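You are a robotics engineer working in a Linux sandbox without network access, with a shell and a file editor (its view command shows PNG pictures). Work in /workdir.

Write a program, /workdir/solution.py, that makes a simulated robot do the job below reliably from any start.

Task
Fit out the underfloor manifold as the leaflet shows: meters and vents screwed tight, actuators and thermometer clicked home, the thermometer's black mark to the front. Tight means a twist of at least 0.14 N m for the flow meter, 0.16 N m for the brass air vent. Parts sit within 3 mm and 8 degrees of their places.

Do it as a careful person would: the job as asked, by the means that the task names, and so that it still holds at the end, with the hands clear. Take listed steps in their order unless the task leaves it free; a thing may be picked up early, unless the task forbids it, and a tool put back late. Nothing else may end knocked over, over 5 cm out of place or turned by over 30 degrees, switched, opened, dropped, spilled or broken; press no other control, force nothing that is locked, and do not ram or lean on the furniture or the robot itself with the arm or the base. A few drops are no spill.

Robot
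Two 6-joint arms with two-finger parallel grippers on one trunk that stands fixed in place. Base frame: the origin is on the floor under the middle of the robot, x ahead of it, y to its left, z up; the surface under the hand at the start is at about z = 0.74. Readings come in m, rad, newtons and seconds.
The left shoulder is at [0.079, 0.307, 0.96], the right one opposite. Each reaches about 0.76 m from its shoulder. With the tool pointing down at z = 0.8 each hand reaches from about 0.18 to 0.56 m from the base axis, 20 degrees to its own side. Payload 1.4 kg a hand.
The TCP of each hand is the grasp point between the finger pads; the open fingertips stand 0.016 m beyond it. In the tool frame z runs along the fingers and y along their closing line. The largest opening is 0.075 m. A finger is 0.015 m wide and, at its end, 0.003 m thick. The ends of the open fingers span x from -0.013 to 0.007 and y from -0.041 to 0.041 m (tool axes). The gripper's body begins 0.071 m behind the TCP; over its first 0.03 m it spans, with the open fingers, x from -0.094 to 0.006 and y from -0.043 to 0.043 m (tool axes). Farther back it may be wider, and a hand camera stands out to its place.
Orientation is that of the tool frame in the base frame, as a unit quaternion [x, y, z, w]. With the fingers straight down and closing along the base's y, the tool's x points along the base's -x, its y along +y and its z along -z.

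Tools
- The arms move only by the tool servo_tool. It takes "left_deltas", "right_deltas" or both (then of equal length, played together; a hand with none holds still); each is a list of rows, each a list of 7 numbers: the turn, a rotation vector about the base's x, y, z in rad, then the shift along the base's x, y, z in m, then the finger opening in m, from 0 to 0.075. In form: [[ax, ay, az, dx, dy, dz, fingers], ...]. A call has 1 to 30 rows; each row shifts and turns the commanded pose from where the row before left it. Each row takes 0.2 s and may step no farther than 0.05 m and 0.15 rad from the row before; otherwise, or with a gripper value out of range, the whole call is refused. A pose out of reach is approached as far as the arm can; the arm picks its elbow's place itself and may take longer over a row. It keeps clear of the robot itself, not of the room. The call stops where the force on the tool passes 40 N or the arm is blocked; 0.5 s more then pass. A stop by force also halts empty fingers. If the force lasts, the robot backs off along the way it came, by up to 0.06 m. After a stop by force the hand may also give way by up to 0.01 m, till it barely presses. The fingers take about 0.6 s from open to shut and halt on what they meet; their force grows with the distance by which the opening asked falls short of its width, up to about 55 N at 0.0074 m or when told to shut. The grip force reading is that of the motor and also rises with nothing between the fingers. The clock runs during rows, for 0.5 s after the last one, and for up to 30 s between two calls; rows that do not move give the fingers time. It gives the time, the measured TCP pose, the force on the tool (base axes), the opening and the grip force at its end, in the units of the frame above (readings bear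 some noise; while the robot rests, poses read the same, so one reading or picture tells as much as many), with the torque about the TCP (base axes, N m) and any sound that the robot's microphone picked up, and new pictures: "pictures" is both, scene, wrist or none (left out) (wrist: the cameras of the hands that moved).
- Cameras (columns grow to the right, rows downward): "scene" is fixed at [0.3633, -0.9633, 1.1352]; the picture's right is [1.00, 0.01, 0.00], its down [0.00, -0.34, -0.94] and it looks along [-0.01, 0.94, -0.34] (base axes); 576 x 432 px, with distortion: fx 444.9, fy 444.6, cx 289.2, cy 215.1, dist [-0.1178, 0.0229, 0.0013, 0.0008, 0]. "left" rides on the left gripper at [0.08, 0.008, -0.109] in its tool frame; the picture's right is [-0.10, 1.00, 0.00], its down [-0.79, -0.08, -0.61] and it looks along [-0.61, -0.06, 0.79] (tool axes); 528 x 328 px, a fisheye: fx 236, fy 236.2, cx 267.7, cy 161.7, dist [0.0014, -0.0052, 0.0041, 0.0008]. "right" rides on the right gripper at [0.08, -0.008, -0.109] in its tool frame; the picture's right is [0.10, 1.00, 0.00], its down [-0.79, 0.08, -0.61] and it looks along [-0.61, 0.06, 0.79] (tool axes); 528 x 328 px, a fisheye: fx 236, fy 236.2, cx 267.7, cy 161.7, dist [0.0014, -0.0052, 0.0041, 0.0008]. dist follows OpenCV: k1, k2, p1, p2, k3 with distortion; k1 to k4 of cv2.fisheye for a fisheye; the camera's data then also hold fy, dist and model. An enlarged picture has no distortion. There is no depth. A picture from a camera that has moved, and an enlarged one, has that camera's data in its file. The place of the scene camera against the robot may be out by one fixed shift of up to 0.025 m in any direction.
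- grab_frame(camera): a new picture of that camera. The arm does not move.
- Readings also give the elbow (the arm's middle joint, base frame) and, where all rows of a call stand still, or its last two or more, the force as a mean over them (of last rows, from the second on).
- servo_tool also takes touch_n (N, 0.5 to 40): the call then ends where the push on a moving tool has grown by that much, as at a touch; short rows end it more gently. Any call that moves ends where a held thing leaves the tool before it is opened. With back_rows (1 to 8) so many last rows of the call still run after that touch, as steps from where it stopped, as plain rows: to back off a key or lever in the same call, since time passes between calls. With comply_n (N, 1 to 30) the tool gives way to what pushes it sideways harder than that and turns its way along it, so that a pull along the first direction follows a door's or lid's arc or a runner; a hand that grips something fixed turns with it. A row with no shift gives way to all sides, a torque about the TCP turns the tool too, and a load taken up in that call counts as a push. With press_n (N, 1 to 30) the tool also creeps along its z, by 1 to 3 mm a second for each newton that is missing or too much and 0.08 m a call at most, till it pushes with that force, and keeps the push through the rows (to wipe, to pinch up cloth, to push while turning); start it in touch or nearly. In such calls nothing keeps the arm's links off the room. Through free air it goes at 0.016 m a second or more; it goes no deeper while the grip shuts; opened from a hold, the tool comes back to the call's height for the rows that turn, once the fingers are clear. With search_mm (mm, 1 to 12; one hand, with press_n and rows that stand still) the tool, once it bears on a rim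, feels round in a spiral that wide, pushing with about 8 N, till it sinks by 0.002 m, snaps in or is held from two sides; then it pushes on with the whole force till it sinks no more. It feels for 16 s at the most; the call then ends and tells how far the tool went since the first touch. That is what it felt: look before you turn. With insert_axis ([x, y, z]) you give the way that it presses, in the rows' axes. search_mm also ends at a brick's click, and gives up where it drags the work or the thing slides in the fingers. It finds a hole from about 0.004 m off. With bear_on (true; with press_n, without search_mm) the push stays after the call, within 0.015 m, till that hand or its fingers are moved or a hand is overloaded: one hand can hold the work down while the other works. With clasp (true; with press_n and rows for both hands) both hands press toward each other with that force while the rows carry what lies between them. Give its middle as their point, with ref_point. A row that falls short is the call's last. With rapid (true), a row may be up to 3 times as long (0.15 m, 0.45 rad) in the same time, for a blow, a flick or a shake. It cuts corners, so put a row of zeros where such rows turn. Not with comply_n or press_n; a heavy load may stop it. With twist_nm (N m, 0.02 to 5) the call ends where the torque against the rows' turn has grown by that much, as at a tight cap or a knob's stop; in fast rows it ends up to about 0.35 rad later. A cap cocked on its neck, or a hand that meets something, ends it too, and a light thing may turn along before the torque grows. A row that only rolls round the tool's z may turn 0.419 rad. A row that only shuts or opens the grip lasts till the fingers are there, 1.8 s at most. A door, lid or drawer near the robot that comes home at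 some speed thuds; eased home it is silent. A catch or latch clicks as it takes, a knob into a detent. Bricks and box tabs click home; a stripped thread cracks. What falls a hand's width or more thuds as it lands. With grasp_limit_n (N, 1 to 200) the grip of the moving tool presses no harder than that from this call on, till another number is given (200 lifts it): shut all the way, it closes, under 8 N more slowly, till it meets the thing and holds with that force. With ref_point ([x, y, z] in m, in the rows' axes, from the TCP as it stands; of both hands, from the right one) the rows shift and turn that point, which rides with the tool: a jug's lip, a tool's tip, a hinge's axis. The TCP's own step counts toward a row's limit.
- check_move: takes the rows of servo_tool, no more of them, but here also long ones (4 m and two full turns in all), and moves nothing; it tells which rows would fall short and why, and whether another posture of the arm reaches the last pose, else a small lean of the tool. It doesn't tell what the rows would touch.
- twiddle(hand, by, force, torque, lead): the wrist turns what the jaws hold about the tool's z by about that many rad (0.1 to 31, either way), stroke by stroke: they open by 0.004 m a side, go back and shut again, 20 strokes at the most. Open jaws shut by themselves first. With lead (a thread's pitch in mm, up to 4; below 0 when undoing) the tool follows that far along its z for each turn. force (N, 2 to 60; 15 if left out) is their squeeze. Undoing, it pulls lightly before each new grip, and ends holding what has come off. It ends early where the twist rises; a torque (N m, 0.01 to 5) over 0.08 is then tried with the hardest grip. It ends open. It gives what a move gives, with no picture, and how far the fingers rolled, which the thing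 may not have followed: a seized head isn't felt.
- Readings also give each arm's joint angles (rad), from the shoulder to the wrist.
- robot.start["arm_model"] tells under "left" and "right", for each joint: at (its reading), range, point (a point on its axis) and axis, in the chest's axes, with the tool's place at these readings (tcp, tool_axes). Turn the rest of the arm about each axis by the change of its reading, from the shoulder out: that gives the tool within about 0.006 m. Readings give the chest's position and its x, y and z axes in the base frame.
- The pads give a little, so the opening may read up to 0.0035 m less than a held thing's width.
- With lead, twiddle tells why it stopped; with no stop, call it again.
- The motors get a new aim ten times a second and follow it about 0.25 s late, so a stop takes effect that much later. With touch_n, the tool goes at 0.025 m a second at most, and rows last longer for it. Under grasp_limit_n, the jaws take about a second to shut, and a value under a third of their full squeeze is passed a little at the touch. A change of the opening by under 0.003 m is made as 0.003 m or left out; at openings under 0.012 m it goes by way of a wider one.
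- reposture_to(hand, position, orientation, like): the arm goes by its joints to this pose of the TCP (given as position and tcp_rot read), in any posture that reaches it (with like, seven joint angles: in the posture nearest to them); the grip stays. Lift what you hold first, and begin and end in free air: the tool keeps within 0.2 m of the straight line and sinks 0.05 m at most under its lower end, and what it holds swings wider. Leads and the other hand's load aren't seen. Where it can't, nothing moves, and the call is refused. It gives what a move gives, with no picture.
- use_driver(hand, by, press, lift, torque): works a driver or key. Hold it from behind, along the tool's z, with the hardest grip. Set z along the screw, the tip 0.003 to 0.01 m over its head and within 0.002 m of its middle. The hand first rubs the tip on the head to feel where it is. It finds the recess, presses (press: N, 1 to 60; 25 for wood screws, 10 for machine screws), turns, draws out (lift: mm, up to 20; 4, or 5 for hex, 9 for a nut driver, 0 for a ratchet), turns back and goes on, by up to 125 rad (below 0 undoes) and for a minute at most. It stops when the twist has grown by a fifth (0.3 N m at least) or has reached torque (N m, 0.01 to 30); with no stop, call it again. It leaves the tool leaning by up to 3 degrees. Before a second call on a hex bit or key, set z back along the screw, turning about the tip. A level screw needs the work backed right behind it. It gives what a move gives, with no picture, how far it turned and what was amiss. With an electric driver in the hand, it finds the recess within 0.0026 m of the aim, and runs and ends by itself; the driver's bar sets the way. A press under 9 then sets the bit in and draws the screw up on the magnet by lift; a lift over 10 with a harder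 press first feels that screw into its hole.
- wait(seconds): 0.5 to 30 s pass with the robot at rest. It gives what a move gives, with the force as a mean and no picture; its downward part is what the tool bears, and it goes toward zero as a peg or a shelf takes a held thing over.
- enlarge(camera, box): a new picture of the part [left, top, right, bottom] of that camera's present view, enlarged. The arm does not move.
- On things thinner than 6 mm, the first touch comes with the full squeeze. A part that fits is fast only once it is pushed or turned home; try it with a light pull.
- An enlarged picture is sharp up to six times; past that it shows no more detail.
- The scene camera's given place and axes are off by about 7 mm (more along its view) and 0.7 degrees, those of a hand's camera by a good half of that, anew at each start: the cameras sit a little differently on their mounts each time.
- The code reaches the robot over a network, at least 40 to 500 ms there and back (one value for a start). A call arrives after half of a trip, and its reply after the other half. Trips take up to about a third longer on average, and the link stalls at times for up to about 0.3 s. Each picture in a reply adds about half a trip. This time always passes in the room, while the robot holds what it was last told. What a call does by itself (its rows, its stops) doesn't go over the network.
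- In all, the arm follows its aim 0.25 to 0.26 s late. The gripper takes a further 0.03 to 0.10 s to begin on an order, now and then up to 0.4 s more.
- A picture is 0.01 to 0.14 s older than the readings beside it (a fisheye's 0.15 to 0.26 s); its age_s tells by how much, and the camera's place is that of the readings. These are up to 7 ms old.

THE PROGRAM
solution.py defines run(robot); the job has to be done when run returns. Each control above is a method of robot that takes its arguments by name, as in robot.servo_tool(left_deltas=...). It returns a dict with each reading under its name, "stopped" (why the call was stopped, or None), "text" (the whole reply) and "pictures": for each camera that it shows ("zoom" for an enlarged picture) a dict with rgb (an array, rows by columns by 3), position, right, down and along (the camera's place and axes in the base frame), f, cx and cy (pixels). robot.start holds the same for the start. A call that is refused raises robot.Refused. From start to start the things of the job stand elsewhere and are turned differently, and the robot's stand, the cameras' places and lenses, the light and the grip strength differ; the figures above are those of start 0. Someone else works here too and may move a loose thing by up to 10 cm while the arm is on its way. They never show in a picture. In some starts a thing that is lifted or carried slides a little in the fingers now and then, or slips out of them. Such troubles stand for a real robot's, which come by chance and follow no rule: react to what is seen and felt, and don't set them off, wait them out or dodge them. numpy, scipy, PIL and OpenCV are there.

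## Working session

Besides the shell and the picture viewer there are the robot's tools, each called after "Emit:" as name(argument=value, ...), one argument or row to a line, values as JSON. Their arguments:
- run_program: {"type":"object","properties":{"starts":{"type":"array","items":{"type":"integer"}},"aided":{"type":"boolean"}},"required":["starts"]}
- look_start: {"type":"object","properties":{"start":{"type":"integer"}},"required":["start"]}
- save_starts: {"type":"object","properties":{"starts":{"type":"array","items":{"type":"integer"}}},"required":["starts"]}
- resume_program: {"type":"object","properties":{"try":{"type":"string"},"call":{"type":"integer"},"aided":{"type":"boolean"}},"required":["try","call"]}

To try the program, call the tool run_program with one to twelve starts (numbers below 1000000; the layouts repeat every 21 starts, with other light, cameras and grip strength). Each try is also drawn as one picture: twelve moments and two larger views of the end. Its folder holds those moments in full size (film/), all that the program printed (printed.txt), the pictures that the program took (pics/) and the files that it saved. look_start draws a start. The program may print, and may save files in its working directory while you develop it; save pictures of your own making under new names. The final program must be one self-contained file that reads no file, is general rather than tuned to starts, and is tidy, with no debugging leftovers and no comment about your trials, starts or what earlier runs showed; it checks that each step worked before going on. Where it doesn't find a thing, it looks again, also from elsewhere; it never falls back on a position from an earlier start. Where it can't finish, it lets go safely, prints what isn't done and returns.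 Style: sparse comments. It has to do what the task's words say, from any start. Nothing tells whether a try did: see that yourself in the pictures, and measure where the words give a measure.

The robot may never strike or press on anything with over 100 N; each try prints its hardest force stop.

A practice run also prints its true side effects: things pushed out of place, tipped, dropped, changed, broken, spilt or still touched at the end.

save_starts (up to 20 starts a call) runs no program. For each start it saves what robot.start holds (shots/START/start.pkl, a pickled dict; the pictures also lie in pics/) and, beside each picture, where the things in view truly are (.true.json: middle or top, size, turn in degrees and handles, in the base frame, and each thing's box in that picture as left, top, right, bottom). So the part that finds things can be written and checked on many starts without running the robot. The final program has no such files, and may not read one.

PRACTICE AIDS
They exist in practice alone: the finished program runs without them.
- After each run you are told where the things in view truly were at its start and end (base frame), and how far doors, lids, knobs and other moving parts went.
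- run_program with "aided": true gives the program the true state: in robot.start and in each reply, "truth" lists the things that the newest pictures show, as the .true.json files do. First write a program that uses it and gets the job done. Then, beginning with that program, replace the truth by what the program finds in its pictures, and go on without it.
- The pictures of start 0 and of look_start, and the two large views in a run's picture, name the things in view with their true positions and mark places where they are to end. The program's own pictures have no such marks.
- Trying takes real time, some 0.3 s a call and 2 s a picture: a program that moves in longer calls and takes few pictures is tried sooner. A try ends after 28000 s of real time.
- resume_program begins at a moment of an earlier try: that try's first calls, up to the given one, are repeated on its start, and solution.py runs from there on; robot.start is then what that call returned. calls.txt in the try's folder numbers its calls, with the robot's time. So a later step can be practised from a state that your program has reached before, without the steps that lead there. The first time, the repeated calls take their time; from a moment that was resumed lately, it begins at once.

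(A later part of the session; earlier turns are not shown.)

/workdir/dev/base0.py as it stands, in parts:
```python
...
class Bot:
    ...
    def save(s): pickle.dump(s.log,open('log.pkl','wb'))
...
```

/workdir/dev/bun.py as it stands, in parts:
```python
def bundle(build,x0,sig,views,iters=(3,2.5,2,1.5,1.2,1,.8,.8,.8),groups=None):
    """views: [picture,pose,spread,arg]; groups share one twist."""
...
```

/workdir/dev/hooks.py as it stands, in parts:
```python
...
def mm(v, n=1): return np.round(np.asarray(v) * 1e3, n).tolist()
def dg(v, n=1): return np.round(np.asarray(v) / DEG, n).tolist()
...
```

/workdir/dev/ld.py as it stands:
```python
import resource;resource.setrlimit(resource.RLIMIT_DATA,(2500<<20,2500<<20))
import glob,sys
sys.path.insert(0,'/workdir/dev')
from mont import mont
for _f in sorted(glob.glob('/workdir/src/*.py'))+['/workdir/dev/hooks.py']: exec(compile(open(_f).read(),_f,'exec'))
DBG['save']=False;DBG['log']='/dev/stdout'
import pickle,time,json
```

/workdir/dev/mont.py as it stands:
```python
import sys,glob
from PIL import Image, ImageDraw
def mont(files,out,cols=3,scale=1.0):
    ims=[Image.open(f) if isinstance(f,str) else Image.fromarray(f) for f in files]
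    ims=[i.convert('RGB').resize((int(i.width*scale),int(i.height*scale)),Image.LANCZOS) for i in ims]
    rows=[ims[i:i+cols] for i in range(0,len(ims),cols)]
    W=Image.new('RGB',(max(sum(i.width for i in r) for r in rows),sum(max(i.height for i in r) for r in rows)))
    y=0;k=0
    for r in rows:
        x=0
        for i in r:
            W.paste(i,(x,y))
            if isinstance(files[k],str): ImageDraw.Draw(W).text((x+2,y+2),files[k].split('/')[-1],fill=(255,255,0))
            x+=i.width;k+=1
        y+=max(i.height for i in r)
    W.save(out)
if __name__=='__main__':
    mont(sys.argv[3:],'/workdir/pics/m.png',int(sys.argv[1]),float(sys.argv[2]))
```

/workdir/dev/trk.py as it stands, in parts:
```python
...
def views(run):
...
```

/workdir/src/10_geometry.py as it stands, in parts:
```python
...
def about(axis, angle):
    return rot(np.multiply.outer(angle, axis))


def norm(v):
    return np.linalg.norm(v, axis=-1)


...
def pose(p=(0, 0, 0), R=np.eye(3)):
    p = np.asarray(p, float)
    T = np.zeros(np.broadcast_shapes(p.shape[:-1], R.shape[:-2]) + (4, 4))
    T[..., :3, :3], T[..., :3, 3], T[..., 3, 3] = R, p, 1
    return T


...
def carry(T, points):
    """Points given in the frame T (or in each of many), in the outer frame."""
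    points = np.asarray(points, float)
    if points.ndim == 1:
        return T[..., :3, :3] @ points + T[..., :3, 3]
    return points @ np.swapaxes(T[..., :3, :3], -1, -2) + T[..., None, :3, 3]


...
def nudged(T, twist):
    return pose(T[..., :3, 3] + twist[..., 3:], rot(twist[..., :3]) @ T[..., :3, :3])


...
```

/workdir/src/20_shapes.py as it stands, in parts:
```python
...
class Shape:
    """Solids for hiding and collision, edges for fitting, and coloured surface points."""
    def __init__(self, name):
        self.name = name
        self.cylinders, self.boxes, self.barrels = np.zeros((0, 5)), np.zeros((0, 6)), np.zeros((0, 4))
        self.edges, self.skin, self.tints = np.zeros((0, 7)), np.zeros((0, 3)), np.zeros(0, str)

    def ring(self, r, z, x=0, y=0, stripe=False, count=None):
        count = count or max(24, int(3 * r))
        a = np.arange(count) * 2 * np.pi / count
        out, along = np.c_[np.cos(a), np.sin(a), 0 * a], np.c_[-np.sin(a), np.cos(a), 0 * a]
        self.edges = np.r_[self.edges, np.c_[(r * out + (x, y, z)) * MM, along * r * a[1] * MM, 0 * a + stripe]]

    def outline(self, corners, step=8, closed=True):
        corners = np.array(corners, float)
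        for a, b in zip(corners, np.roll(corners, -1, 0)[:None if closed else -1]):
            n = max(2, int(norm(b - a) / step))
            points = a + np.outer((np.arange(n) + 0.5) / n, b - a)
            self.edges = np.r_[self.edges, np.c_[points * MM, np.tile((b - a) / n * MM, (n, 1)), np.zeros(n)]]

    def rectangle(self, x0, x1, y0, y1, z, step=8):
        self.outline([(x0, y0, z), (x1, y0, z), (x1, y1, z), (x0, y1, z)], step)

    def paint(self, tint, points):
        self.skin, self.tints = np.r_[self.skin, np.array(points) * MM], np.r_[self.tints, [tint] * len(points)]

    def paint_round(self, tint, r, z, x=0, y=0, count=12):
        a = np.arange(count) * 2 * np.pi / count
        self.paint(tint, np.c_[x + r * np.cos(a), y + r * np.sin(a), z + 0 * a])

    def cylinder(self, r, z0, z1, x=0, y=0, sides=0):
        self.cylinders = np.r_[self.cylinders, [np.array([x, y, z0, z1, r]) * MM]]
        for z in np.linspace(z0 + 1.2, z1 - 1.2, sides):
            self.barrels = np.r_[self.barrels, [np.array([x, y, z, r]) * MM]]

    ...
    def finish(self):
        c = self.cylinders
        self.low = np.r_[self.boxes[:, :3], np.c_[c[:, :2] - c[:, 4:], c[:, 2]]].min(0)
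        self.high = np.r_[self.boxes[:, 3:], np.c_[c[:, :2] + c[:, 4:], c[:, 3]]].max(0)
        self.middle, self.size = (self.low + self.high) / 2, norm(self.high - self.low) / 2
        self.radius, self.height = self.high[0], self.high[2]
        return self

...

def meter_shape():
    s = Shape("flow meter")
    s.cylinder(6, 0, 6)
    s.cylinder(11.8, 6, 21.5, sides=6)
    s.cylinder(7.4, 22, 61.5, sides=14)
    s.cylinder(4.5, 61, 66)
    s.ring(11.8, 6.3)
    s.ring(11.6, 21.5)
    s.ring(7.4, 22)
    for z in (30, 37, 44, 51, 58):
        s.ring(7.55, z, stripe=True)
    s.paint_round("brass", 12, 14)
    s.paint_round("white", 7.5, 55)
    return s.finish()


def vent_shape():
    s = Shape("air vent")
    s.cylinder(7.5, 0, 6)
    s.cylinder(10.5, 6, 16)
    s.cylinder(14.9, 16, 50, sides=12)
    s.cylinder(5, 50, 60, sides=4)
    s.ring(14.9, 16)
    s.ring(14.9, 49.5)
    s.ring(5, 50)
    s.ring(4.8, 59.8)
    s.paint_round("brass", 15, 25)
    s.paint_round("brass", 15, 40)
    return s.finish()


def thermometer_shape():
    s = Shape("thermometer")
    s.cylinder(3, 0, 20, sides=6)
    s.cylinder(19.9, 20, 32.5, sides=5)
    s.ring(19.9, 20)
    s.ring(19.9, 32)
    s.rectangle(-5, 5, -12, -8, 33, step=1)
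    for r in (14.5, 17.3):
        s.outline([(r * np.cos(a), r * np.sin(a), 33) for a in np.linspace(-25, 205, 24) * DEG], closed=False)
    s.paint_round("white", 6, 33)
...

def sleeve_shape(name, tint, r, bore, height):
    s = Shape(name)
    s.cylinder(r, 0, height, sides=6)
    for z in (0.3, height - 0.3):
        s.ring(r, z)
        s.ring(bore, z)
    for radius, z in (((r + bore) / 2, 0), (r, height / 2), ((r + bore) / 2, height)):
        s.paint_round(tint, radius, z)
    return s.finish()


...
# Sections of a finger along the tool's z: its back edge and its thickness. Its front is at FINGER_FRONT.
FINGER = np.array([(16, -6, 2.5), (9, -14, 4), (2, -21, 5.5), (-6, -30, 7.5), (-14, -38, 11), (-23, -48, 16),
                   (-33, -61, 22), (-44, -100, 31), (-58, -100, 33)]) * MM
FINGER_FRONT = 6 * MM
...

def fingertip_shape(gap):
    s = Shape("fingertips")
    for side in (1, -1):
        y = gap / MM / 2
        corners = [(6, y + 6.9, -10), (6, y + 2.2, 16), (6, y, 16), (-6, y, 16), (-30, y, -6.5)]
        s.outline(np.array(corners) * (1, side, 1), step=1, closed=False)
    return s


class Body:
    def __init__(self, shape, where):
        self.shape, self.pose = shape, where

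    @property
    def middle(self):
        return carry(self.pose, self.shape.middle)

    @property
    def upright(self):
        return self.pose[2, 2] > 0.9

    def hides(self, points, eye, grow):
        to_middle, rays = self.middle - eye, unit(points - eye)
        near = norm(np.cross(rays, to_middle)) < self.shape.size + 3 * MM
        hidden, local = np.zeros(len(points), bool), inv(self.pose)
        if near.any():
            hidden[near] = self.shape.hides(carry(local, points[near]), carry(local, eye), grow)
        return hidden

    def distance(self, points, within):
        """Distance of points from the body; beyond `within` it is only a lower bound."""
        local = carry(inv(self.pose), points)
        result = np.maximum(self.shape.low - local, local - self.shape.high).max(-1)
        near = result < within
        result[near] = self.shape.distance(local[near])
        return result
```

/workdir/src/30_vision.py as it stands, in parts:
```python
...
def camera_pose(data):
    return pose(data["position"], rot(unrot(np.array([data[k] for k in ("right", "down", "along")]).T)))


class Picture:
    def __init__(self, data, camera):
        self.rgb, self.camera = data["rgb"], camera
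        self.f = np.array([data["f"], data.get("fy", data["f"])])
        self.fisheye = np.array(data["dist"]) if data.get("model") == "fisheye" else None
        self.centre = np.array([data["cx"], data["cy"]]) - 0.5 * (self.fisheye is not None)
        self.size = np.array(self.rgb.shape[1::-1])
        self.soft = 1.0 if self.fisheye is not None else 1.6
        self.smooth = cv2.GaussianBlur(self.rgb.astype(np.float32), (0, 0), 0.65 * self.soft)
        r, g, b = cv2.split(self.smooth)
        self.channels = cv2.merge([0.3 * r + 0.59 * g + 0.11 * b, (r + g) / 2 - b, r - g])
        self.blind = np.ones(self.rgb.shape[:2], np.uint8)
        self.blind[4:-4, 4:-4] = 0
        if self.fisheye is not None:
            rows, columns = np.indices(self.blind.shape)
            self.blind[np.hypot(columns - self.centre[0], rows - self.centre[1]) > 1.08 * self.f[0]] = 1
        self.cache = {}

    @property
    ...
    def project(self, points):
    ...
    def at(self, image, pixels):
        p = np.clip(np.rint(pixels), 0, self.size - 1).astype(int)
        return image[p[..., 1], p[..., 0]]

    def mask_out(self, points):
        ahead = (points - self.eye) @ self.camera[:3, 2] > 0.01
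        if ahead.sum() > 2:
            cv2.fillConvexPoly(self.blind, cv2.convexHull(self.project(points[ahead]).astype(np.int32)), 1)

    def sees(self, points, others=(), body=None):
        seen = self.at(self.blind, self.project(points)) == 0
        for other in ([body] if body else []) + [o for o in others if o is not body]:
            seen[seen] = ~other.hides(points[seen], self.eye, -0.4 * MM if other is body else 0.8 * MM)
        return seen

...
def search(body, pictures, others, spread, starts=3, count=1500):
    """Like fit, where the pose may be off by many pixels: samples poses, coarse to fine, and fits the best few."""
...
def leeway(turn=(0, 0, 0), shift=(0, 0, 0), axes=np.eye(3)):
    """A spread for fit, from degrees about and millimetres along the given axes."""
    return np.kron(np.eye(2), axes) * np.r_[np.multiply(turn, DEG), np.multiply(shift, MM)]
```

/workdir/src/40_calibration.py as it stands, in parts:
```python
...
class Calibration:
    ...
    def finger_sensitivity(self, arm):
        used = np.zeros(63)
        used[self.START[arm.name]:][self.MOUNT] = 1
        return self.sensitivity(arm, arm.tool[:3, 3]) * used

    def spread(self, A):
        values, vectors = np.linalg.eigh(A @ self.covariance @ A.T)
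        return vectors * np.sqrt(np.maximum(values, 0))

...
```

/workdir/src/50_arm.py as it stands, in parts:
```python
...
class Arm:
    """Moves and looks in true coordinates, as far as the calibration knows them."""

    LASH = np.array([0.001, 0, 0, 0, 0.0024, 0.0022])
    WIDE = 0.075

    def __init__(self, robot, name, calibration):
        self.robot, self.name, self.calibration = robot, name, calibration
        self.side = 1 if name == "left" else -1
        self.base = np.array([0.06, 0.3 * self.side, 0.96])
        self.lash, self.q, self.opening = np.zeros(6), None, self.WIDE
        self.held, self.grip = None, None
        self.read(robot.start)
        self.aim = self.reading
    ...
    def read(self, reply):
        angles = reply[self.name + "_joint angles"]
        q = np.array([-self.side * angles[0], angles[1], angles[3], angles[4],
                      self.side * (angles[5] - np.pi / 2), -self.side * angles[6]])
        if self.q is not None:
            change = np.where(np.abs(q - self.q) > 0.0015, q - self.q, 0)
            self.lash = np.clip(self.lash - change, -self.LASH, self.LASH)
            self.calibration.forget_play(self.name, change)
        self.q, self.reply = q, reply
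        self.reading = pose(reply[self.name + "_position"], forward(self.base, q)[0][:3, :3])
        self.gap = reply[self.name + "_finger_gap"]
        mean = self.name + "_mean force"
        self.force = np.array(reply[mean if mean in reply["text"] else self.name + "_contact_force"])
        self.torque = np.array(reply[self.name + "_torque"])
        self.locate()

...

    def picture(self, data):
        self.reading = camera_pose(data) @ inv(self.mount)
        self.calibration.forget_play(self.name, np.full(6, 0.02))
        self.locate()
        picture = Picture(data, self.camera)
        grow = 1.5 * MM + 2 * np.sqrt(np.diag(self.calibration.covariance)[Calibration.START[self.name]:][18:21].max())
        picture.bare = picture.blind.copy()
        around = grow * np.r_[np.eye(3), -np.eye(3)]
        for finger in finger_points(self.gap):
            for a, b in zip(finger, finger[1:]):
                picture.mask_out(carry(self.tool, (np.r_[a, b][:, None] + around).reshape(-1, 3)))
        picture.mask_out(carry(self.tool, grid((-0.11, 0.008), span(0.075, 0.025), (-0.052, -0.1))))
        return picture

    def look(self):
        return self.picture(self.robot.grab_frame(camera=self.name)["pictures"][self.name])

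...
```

View /workdir/pics/m.png

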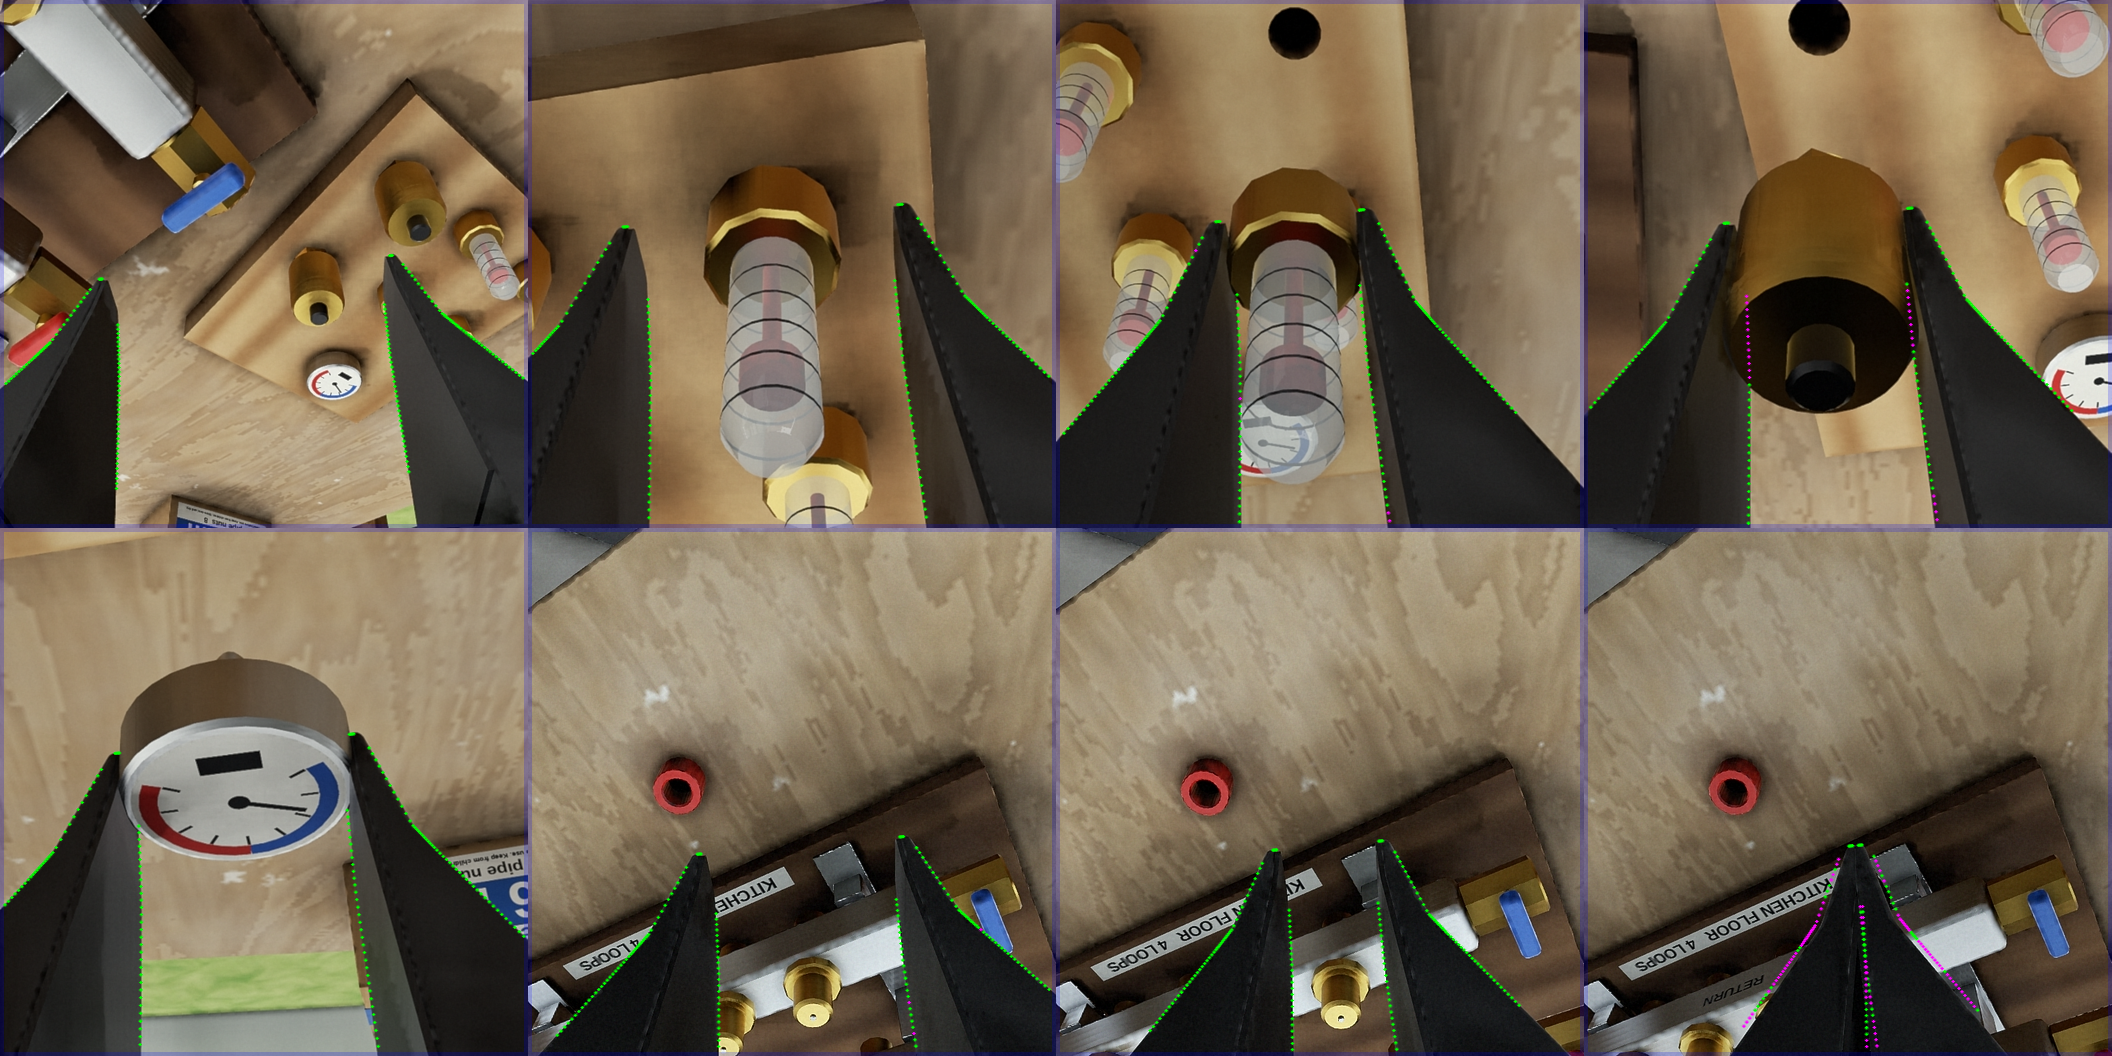

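```bash
cd /workdir && python - <<'EOF'
s=open('src/20_shapes.py').read()
a=s.index('def fingertip_shape');b=s.index('class Body')
s=s[:a]+'''# A finger's outline as its camera sees it: outer edge, tip and inner edge.
FINGER_OUTLINE = ([(2.8, 18.2, -34.6), (2.8, 7.8, -9.3), (2.8, 3.6, 14.5)], [(4.4, 0.4, 16), (4.4, 1.8, 16)],
                  [(-10.3, -0.27, 15), (-21.4, 0.05, 4.9), (-45.7, 2.2, -17.9)])


def fingertip_shape(gap):
    s = Shape("fingertips")
    for side, edge in itertools.product((1, -1), FINGER_OUTLINE):
        s.outline(np.add(edge, (0, gap / MM / 2, 0)) * (1, side, 1), step=0.3 if len(edge) == 2 else 1, closed=False)
    return s


'''+s[b:]
s=s.replace('''        self.edges, self.skin, self.tints = np.zeros((0, 7)), np.zeros((0, 3)), np.zeros(0, str)
''','''        self.edges, self.skin, self.tints = np.zeros((0, 7)), np.zeros((0, 3)), np.zeros(0, str)
        self.middle, self.size = np.zeros(3), 0
''')
s=s.replace("FINGER = np.array([(16, -6, 2.5), (9, -14, 4), (2, -21, 5.5), (-6, -30, 7.5), (-14, -38, 11), (-23, -48, 16),\n                   (-33, -61, 22),","FINGER = np.array([(16, -7, 3.2), (9, -14, 4.5), (2, -21, 5.8), (-6, -30, 7.3), (-14, -38, 10), (-23, -48, 14),\n                   (-33, -61, 20),")
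open('src/20_shapes.py','w').write(s)
s=open('src/50_arm.py').read()
s=s.replace('self.gap = reply[self.name + "_finger_gap"]','self.gap = reply[self.name + "_finger_gap"] * self.GAP_SCALE').replace("    WIDE = 0.075\n","    WIDE, GAP_SCALE = 0.075, 1.043\n")
a=s.index('        picture = Picture(data, self.camera)\n');b=s.index('    def look(')
s=s[:a]+'''        picture = Picture(data, self.camera)
        if masked:
            picture.mask_hand(self.tool, self.gap, 0.8 * MM + 2 * self.calibration.finger_doubt(self))
        return picture

'''+s[b:]
s=s.replace("def picture(self, data):","def picture(self, data, masked=True):")
open('src/50_arm.py','w').write(s)
s=open('src/40_calibration.py').read()
s=s.replace('''    def spread(self, A):''','''    def finger_doubt(self, arm):
        return norm(self.spread(self.finger_sensitivity(arm))[3:]).mean()

    def spread(self, A):''')
open('src/40_calibration.py','w').write(s)
s=open('src/30_vision.py').read()
a=s.index('    def mask_out');b=s.index('        for other in ([body]')
s=s[:a]+'''    def mask_hand(self, tool, gap, margin):
        self.jaws = inv(tool), gap / 2 + MM
        root = [(-70, 3, -36), (-100, 3, -44), (-100, -40, -62), (8, -40, -75), (8, 36, -75), (8, 36, -43), (4, 24, -41)]
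        corners = np.vstack([*FINGER_OUTLINE, root]) * MM + (0, gap / 2, 0)
        rim = np.vstack([np.linspace(a, b, 6) for a, b in zip(corners, np.roll(corners, -1, 0))])
        for side in (1, -1):
            pixels = np.clip(self.project(carry(tool, rim * (1, side, 1))), -9999, 9999).astype(np.int32)
            cv2.fillPoly(self.blind, [pixels], 1)
            cv2.polylines(self.blind, [pixels], True, 1, int(2 * margin * self.f[0] / 0.14) + 2)

    def sees(self, points, others=(), body=None):
        pixels = self.project(points)
        seen = self.at(self.blind, pixels) == 0
        if self.jaws:
            between = (np.abs(carry(self.jaws[0], points)) < (0.04, self.jaws[1], 0.045)).all(-1)
            seen |= between & (self.at(self.border, pixels) == 0)
'''+s[b:]
s=s.replace('''        self.blind = np.ones(self.rgb.shape[:2], np.uint8)
        self.blind[4:-4, 4:-4] = 0
        if self.fisheye is not None:
            rows, columns = np.indices(self.blind.shape)
            self.blind[np.hypot(columns - self.centre[0], rows - self.centre[1]) > 1.08 * self.f[0]] = 1
        self.cache = {}
''','''        self.border = np.ones(self.rgb.shape[:2], np.uint8)
        self.border[4:-4, 4:-4] = 0
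        if self.fisheye is not None:
            rows, columns = np.indices(self.border.shape)
            self.border[np.hypot(columns - self.centre[0], rows - self.centre[1]) > 1.08 * self.f[0]] = 1
        self.blind, self.jaws, self.cache = self.border.copy(), None, {}
''')
open('src/30_vision.py','w').write(s)
EOF
cat > dev/t2.py <<'EOF'
exec(open('dev/ld.py').read());exec(open('dev/bun.py').read())
D=pickle.load(open('dev/D.pkl','rb'))
L=pickle.load(open(f'runs/006_start8/log.pkl','rb'))
T=json.load(open('shots/8/pics/000_scene.true.json'))['things'];by={}
for t in T: by.setdefault(t['name'],[]).append(t)
held=[r for tag,k,r in L if tag=='held'];part=[r for tag,k,r in L if tag=='part']
def meter(x,_):
    s=Shape('m');s.cylinder(5,0,6);s.cylinder(x[0],x[1],x[2],sides=6);s.cylinder(x[3],x[4],61.5,sides=14);s.cylinder(4,61,66)
    s.ring(x[0],x[1],count=36);s.ring(x[0],x[2],count=36);s.ring(x[5],x[4],count=36);s.ring(x[3],x[4],count=24)
    for i in range(5): s.ring(x[3]+.15,x[6]+i*x[7],stripe=True,count=24)
    s.ring(x[8],66,count=16);return s.finish()
def vent(x,_):
    s=Shape('v');s.cylinder(7,0,6);s.cylinder(10,6,14);s.cylinder(x[0],x[1],x[2],sides=12);s.cylinder(x[3],x[2],x[4],sides=4)
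    s.ring(x[0],x[1],count=44);s.ring(x[0],x[2],count=44);s.ring(x[3],x[2],count=24);s.ring(x[3],x[4],count=24);s.ring(x[5],60,count=16);s.ring(x[6],0,count=16);return s.finish()
def thermo(x,_):
    s=Shape('t');s.cylinder(3,0,20,sides=6);s.cylinder(x[0],x[1],x[2],sides=5);s.ring(x[0],x[1],count=60);s.ring(x[0],x[2],count=60);s.ring(x[3],33,count=60)
    for A,B in (((-1,x[5]),(1,x[5])),((-1,x[6]),(1,x[6])),((-1,x[5]),(-1,x[6])),((1,x[5]),(1,x[6]))):
        A,B=[np.array([P[0]*x[4],P[1],x[9]]) for P in(A,B)];s.outline([A,B],norm(B-A)/6.5,closed=False)
    for r in x[7:9]: s.outline([(r*np.cos(a),r*np.sin(a),x[9]) for a in np.linspace(-25,205,24)*DEG],closed=False)
    return s.finish()
ims=[]
for k,(n,bd,x0,sig,pi) in enumerate((('flow meter',meter,[11.75,6,21,7.45,22,10.8,30,7,4.5],[.05,.3,1,.5,1,1,1,.3,1],(0,1)),('brass air vent',vent,[14.95,14.5,50,5,59,4,6],[.03,2,2,.5,.3,1,1],(3,)),('dial thermometer',thermo,[19.95,20,32,18.8,5,-12,-8,13.8,17,33.2],[.03,1,1,1,1,1,1,1,1,.3],(1,2)))):
    sh=bd(x0,0);t=by[n][0];T0=pose([*t['centre'][:2],t['foot_top_z'][0]],about(Z,t['yaw']*DEG));b=Body(sh,T0);views=[]
    for i in range(5):
        p,tool,gap=D[5*k+i];p=Picture(dict(rgb=p.rgb,f=p.f[0],cx=p.centre[0],cy=p.centre[1]),p.camera);p.mask_hand(tool,gap*1.043,MM)
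        if i==4: b.pose=tool@g
        S=leeway((.3,.3,10*(k==2)) if i<3 else (2,2,5*(k==2)),(4,4,3))
        f=search(b,[p],[],S);p.cache={}
        b.pose=f.pose;g=inv(tool)@f.pose;views.append((p,f.pose,S,0))
    for j in pi:
        d=part[j]['pictures']['zoom'];p=Picture(d,camera_pose(d));tt=by[n][j if k==0 else 0];S=leeway((.5,.5,3*(k==2)),(8,5,8))
        f=search(Body(sh,pose([*tt['centre'][:2],tt['foot_top_z'][0]],T0[:3,:3])),[p],[],S);views.append((p,f.pose,S,0));p.cache={}
    r=held[k];d=r['pictures']['zoom'];p=Picture(d,camera_pose(d));S=leeway((2,2,3*(k==2)),(10,10,10))
    f=search(Body(sh,pose(r['left_position'],Rotation.from_quat(r['left_tcp_rot']).as_matrix())@g),[p],[],S);views.append((p,f.pose,S,0));p.cache={}
    x,tw,o=bundle(bd,x0,sig,views)
    for i in range(5):
        P=nudged(views[i][1],tw[i]);print(mm(P[:3,3]),mm((inv(D[5*k+i][1])@P)[:3,3]),dg(P[:2,2]))
    ims+=[o[2],o[4],o[-2],o[-1]]
mont(ims,'pics/m.png',4,.9)
EOF
timeout 300 python dev/t2.py
```

```text
x [11.74, 6.12, 21.06, 7.04, 22.04, 10.73, 30.36, 6.97, 4.06] 
sd [0.04, 0.21, 0.18, 0.03, 0.17, 0.05, 0.16, 0.03, 0.09] 
scores [0.57, 0.61, 0.66, 0.64, 0.64, 0.68, 0.69, 0.67]
[444.8, 445.3, 755.2] [4.9, -1.4, 124.3] [0.1, -0.3]
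[447.1, 445.1, 752.6] [-2.2, 0.7, 77.2] [0.1, -0.4]
[445.8, 443.5, 752.4] [-0.8, 1.2, 28.4] [0.3, -0.6]
[446.1, 443.3, 752.5] [-1.0, 0.2, 28.1] [0.6, -0.8]
[449.5, 444.1, 845.8] [-1.0, 0.2, 28.1] [0.6, -0.9]
x [14.93, 14.82, 50.32, 5.05, 59.04, 4.5, 6.62] 
sd [0.03, 0.23, 0.11, 0.04, 0.11, 0.08, 0.28] 
scores [0.53, 0.5, 0.35, 0.4, 0.4, 0.39, 0.44]
[469.2, 334.3, 747.3] [4.1, -3.5, 134.9] [-0.1, -0.2]
[471.6, 332.4, 745.7] [-3.5, -2.4, 89.8] [-0.1, -0.3]
[471.1, 332.5, 746.4] [-3.0, -2.2, 40.3] [0.2, -0.0]
[471.4, 333.6, 743.8] [-3.6, -1.0, 42.6] [2.5, -0.5]
[473.8, 333.5, 839.2] [-3.1, -0.9, 42.3] [3.0, -0.3]
x [19.94, 20.01, 32.12, 18.88, 5.01, -12.78, -8.51, 13.57, 16.61, 33.26] 
sd [0.03, 0.07, 0.04, 0.04, 0.05, 0.09, 0.09, 0.04, 0.05, 0.04] 
scores [0.77, 0.78, 0.78, 0.75, 0.77, 0.78, 0.78, 0.72]
[590.4, 429.4, 739.7] [44.5, -2.8, 129.9] [0.0, -0.1]
[589.1, 430.0, 739.3] [26.2, -1.0, 79.3] [-0.0, -0.2]
[588.8, 429.7, 739.4] [11.5, 0.6, 36.5] [-0.2, -0.5]
[589.8, 428.2, 739.9] [11.4, -0.3, 35.1] [-0.4, -0.4]
[595.9, 430.1, 840.0] [11.4, -0.3, 35.1] [-0.9, -0.6]
```

View /workdir/pics/m.png

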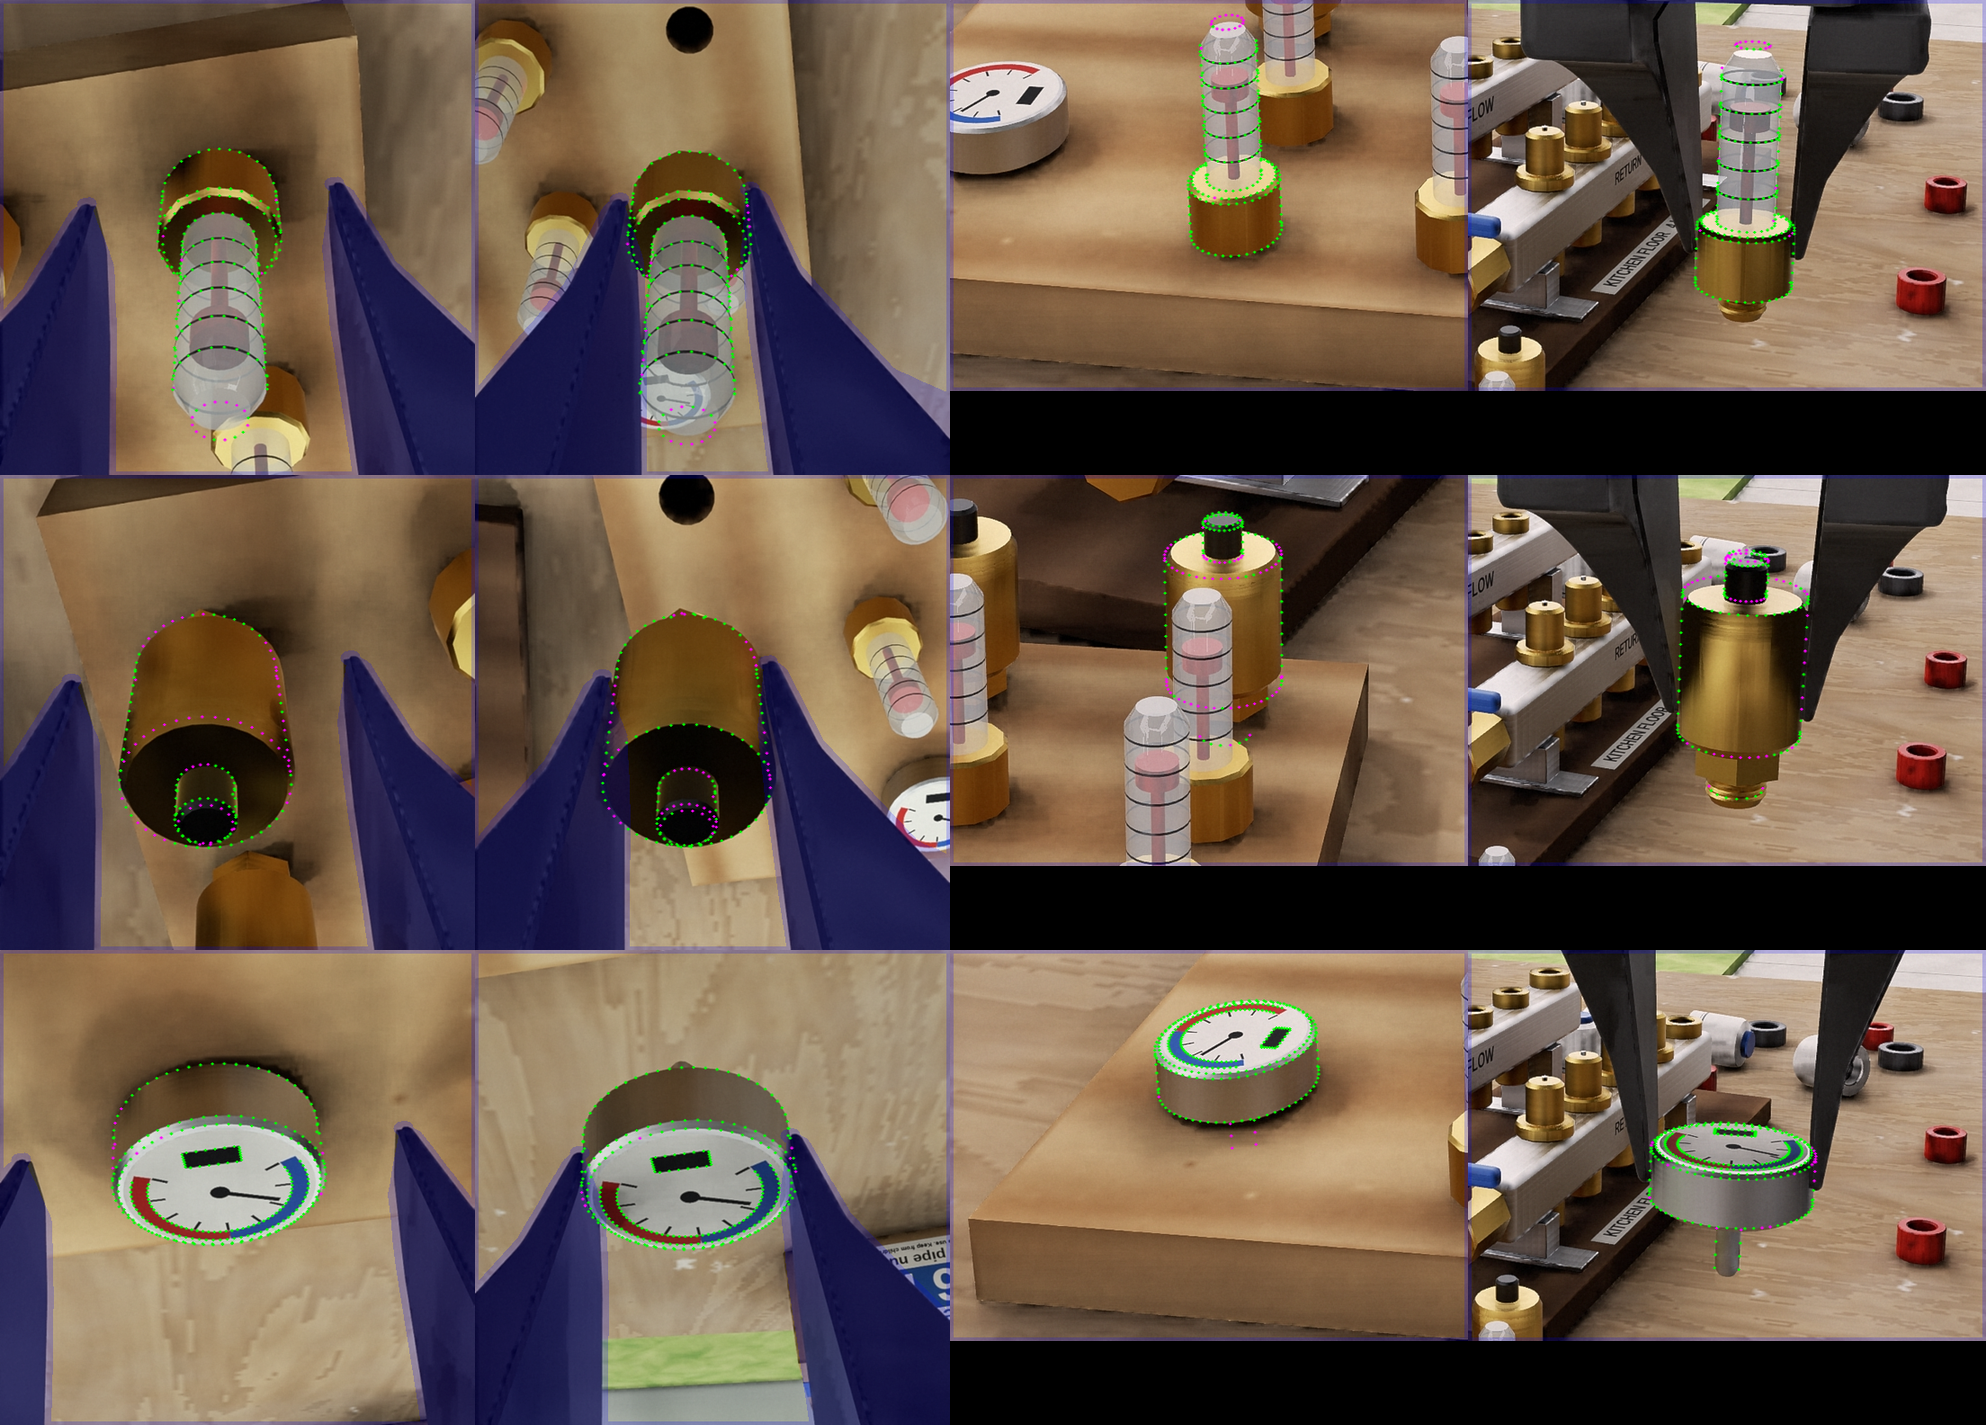

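```bash
cd /workdir && sed -i 's/\[14.95,14.5,50,5,59,4,6\]/[14.95,18,50,5,59,4.2,6]/; s/\[11.75,6,21,7.45,22,10.8,30,7,4.5\]/[11.75,8,23,7.0,24,10.8,32.3,7,4.2]/; s/x\[4\],61.5,sides=14);s.cylinder(4,61,66)/x[4],62,sides=14);s.cylinder(4,61,66)/' dev/t2.py && timeout 300 python dev/t2.py
```

```text
x [11.73, 8.04, 23.04, 7.03, 24.03, 10.73, 32.38, 6.99, 4.49] 
sd [0.04, 0.2, 0.16, 0.03, 0.15, 0.05, 0.13, 0.03, 0.06] 
scores [0.57, 0.63, 0.67, 0.66, 0.66, 0.73, 0.75, 0.72]
[444.3, 445.3, 755.2] [5.4, -1.4, 124.3] [-0.0, -0.3]
[447.0, 445.1, 751.0] [-2.1, 0.7, 78.8] [-0.1, -0.5]
[446.0, 443.5, 750.3] [-1.0, 1.2, 30.5] [0.1, -0.7]
[446.1, 443.4, 750.7] [-1.0, 0.2, 29.9] [0.3, -0.8]
[449.5, 444.1, 844.2] [-1.0, 0.2, 29.8] [0.3, -0.9]
x [14.93, 17.73, 49.87, 4.88, 58.92, 4.64, 5.7] 
sd [0.03, 0.2, 0.11, 0.03, 0.11, 0.08, 0.71] 
scores [0.56, 0.55, 0.44, 0.42, 0.41, 0.47, 0.55]
[468.1, 334.4, 749.0] [5.2, -3.3, 133.2] [0.1, -0.3]
[470.0, 332.5, 748.0] [-1.9, -2.1, 87.5] [0.1, -0.3]
[468.2, 333.3, 749.7] [-0.2, -1.1, 36.9] [0.1, -0.5]
[467.7, 334.1, 748.9] [-0.1, 0.0, 37.5] [1.1, -0.5]
[470.8, 334.0, 843.8] [-0.2, -0.0, 37.7] [1.0, -0.4]
x [19.94, 20.01, 32.12, 18.88, 5.01, -12.78, -8.51, 13.57, 16.61, 33.26] 
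sd [0.03, 0.07, 0.04, 0.04, 0.05, 0.09, 0.09, 0.04, 0.05, 0.04] 
scores [0.77, 0.78, 0.78, 0.75, 0.77, 0.78, 0.78, 0.72]
[590.4, 429.4, 739.7] [44.5, -2.8, 129.9] [0.0, -0.1]
[589.1, 430.0, 739.3] [26.2, -1.0, 79.3] [-0.0, -0.2]
[588.8, 429.7, 739.4] [11.5, 0.6, 36.5] [-0.2, -0.5]
[589.8, 428.2, 739.9] [11.4, -0.3, 35.1] [-0.4, -0.4]
[595.9, 430.1, 840.0] [11.4, -0.3, 35.1] [-0.9, -0.6]
```

```bash
cd /workdir && python -c "
from PIL import Image
im=Image.open('pics/m.png');im.crop((0,475,1990,950)).save('pics/m2.png')"
```

```text
(no output)
```

View /workdir/pics/m2.png

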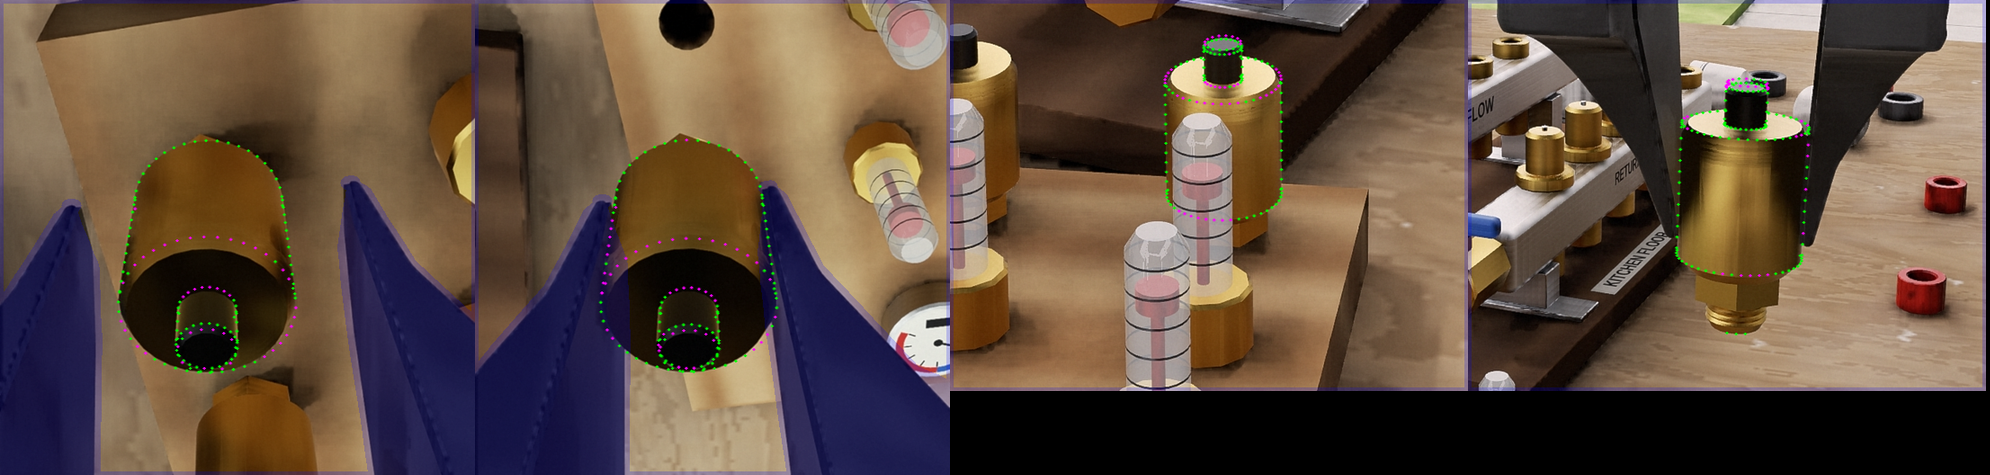

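```bash
cd /workdir && python - <<'EOF'
s=open('dev/t2.py').read()
a=s.index('def vent');b=s.index('def thermo')
s=s[:a]+'''def vent(x,_):
    s=Shape('v');s.cylinder(7,0,6);s.cylinder(10,6,14);s.cylinder(x[0],x[1],47.5,sides=12);s.cylinder(x[3],x[2],x[4],sides=4);s.cylinder(13,46,x[2]-.3)
    s.ring(x[0],x[1],count=44);s.ring(x[7],x[2],count=44);s.ring(x[3],x[2],count=24);s.ring(x[3],x[4],count=24);s.ring(x[5],60,count=16);s.ring(x[6],0,count=16);return s.finish()
'''+s[b:]
s=s.replace("[14.95,18,50,5,59,4.2,6],[.03,2,2,.5,.3,1,1]","[14.95,18,50.5,5,59,4.2,6,13.3],[.03,2,2,.5,.3,1,1,1]").replace("    sh=bd(x0,0)","    if k!=1: continue\n    sh=bd(x0,0)")
open('dev/t2.py','w').write(s)
EOF
timeout 300 python dev/t2.py
```

```text
x [14.94, 18.01, 50.92, 4.98, 58.94, 4.17, 6.05, 13.42] 
sd [0.03, 0.19, 0.08, 0.03, 0.09, 0.07, 0.52, 0.05] 
scores [0.7, 0.68, 0.64, 0.62, 0.61, 0.7, 0.68]
[467.6, 334.4, 750.9] [5.7, -3.2, 131.3] [0.0, -0.3]
[469.4, 332.6, 749.8] [-1.3, -1.9, 85.7] [-0.1, -0.4]
[467.9, 333.3, 750.4] [0.1, -1.0, 36.2] [0.1, -0.6]
[467.2, 334.2, 750.4] [0.4, 0.2, 35.9] [0.2, -0.7]
[470.2, 334.1, 845.6] [0.4, 0.1, 35.8] [0.2, -0.6]
```

View /workdir/pics/m.png

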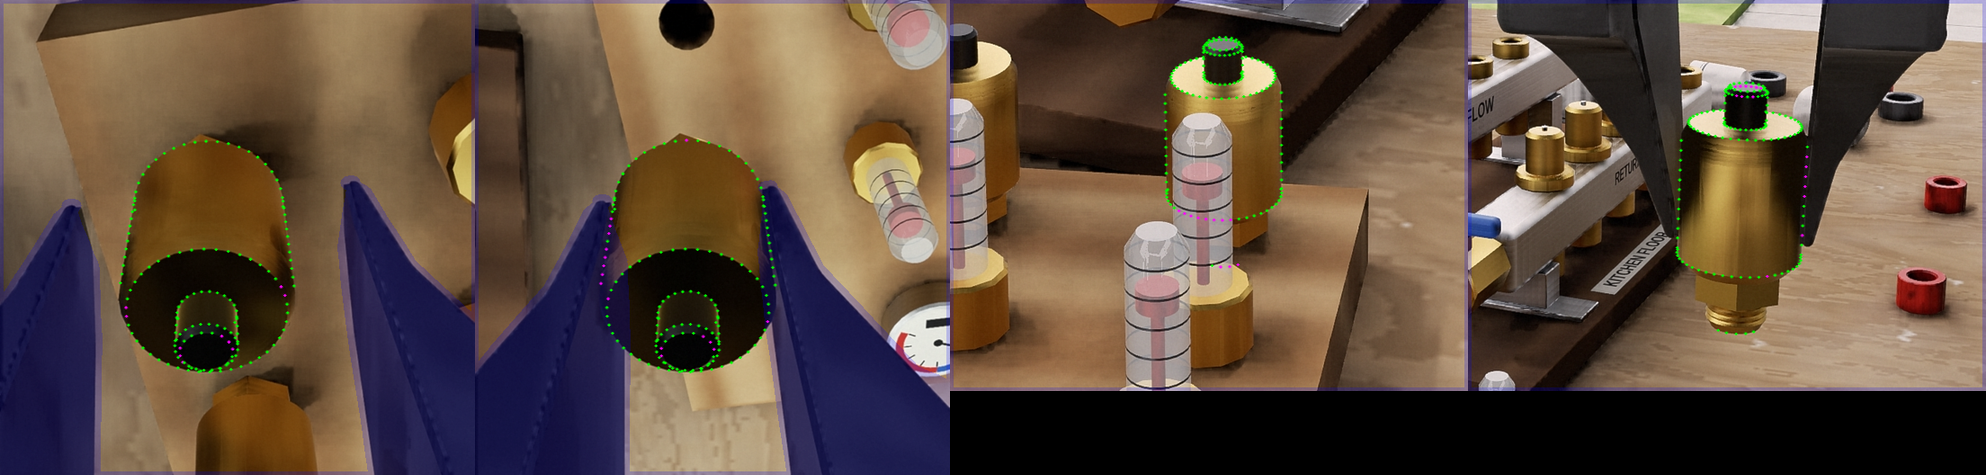

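```bash
cd /workdir && python - <<'EOF'
s=open('src/20_shapes.py').read()
a=s.index('def meter_shape');b=s.index('def sleeve_shape')
s=s[:a]+'''def meter_shape():
    s = Shape("flow meter")
    s.cylinder(6, 0, 8, sides=2)
    s.cylinder(11.73, 8, 23, sides=6)
    s.cylinder(7, 23, 62, sides=14)
    s.cylinder(4.2, 62, 66)
    for r, z in ((11.73, 8), (11.73, 23), (10.73, 24), (7, 24), (4.5, 66)):
        s.ring(r, z)
    for k in range(5):
        s.ring(7.18, 32.35 + 7 * k, stripe=True)
    s.paint_round("brass", 12, 15)
    s.paint_round("brass", 9.5, 24)
    s.paint_round("white", 7.2, 43)
    s.paint_round("white", 7.2, 58)
    return s.finish()


def vent_shape():
    s = Shape("air vent")
    s.cylinder(7.5, 0, 8, sides=2)
    s.cylinder(10.5, 8, 18)
    s.cylinder(14.94, 18, 47.5, sides=12)
    s.cylinder(13, 47, 50.7)
    s.cylinder(5, 51, 59, sides=4)
    s.cylinder(4, 59, 60)
    for r, z in ((6, 0), (14.94, 18), (13.42, 50.95), (5, 50.95), (5, 59), (4.2, 60)):
        s.ring(r, z)
    for z in (22, 32, 42):
        s.paint_round("brass", 15, z)
    s.paint_round("dark", 2, 60, count=4)
    return s.finish()


def thermometer_shape():
    s = Shape("thermometer")
    s.cylinder(3, 0, 20, sides=6)
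    s.cylinder(19.94, 20, 32.1, sides=5)
    s.cylinder(18.5, 32, 33)
    for r, z in ((19.94, 20), (19.94, 32.1), (18.88, 33)):
        s.ring(r, z)
    s.rectangle(-5, 5, -12.78, -8.5, 33.25, step=1)
    for r in (13.57, 16.6):
        s.outline([(r * np.cos(a), r * np.sin(a), 33.25) for a in np.linspace(-25, 205, 24) * DEG], closed=False)
    s.paint_round("white", 6, 33)
    s.paint("red", [(15 * np.cos(a), 15 * np.sin(a), 33) for a in np.array([-10, 30, 70]) * DEG])
    s.paint("blue", [(-15 * np.cos(a), 15 * np.sin(a), 33) for a in np.array([-10, 30, 70]) * DEG])
    return s.finish()


'''+s[b:]
open('src/20_shapes.py','w').write(s)
EOF
cat > dev/t3.py <<'EOF'
exec(open('dev/ld.py').read())
L=pickle.load(open(f'runs/006_start17/log.pkl','rb'))
part=[r for tag,k,r in L if tag=='part']
mont([r['pictures']['zoom']['rgb'] for r in part][:12],'pics/m.png',4,.8)
for i,r in enumerate(part): print(i,[(t['name'][:6],t['centre'],t['size'],t['yaw'],t['tilt']) for t in r['truth'] if 'actu' in t['name']][:4] if i<1 else '')
EOF
timeout 300 python dev/t3.py
```

```text
0 []
1 
2 
3 
4 
5 
6 
```

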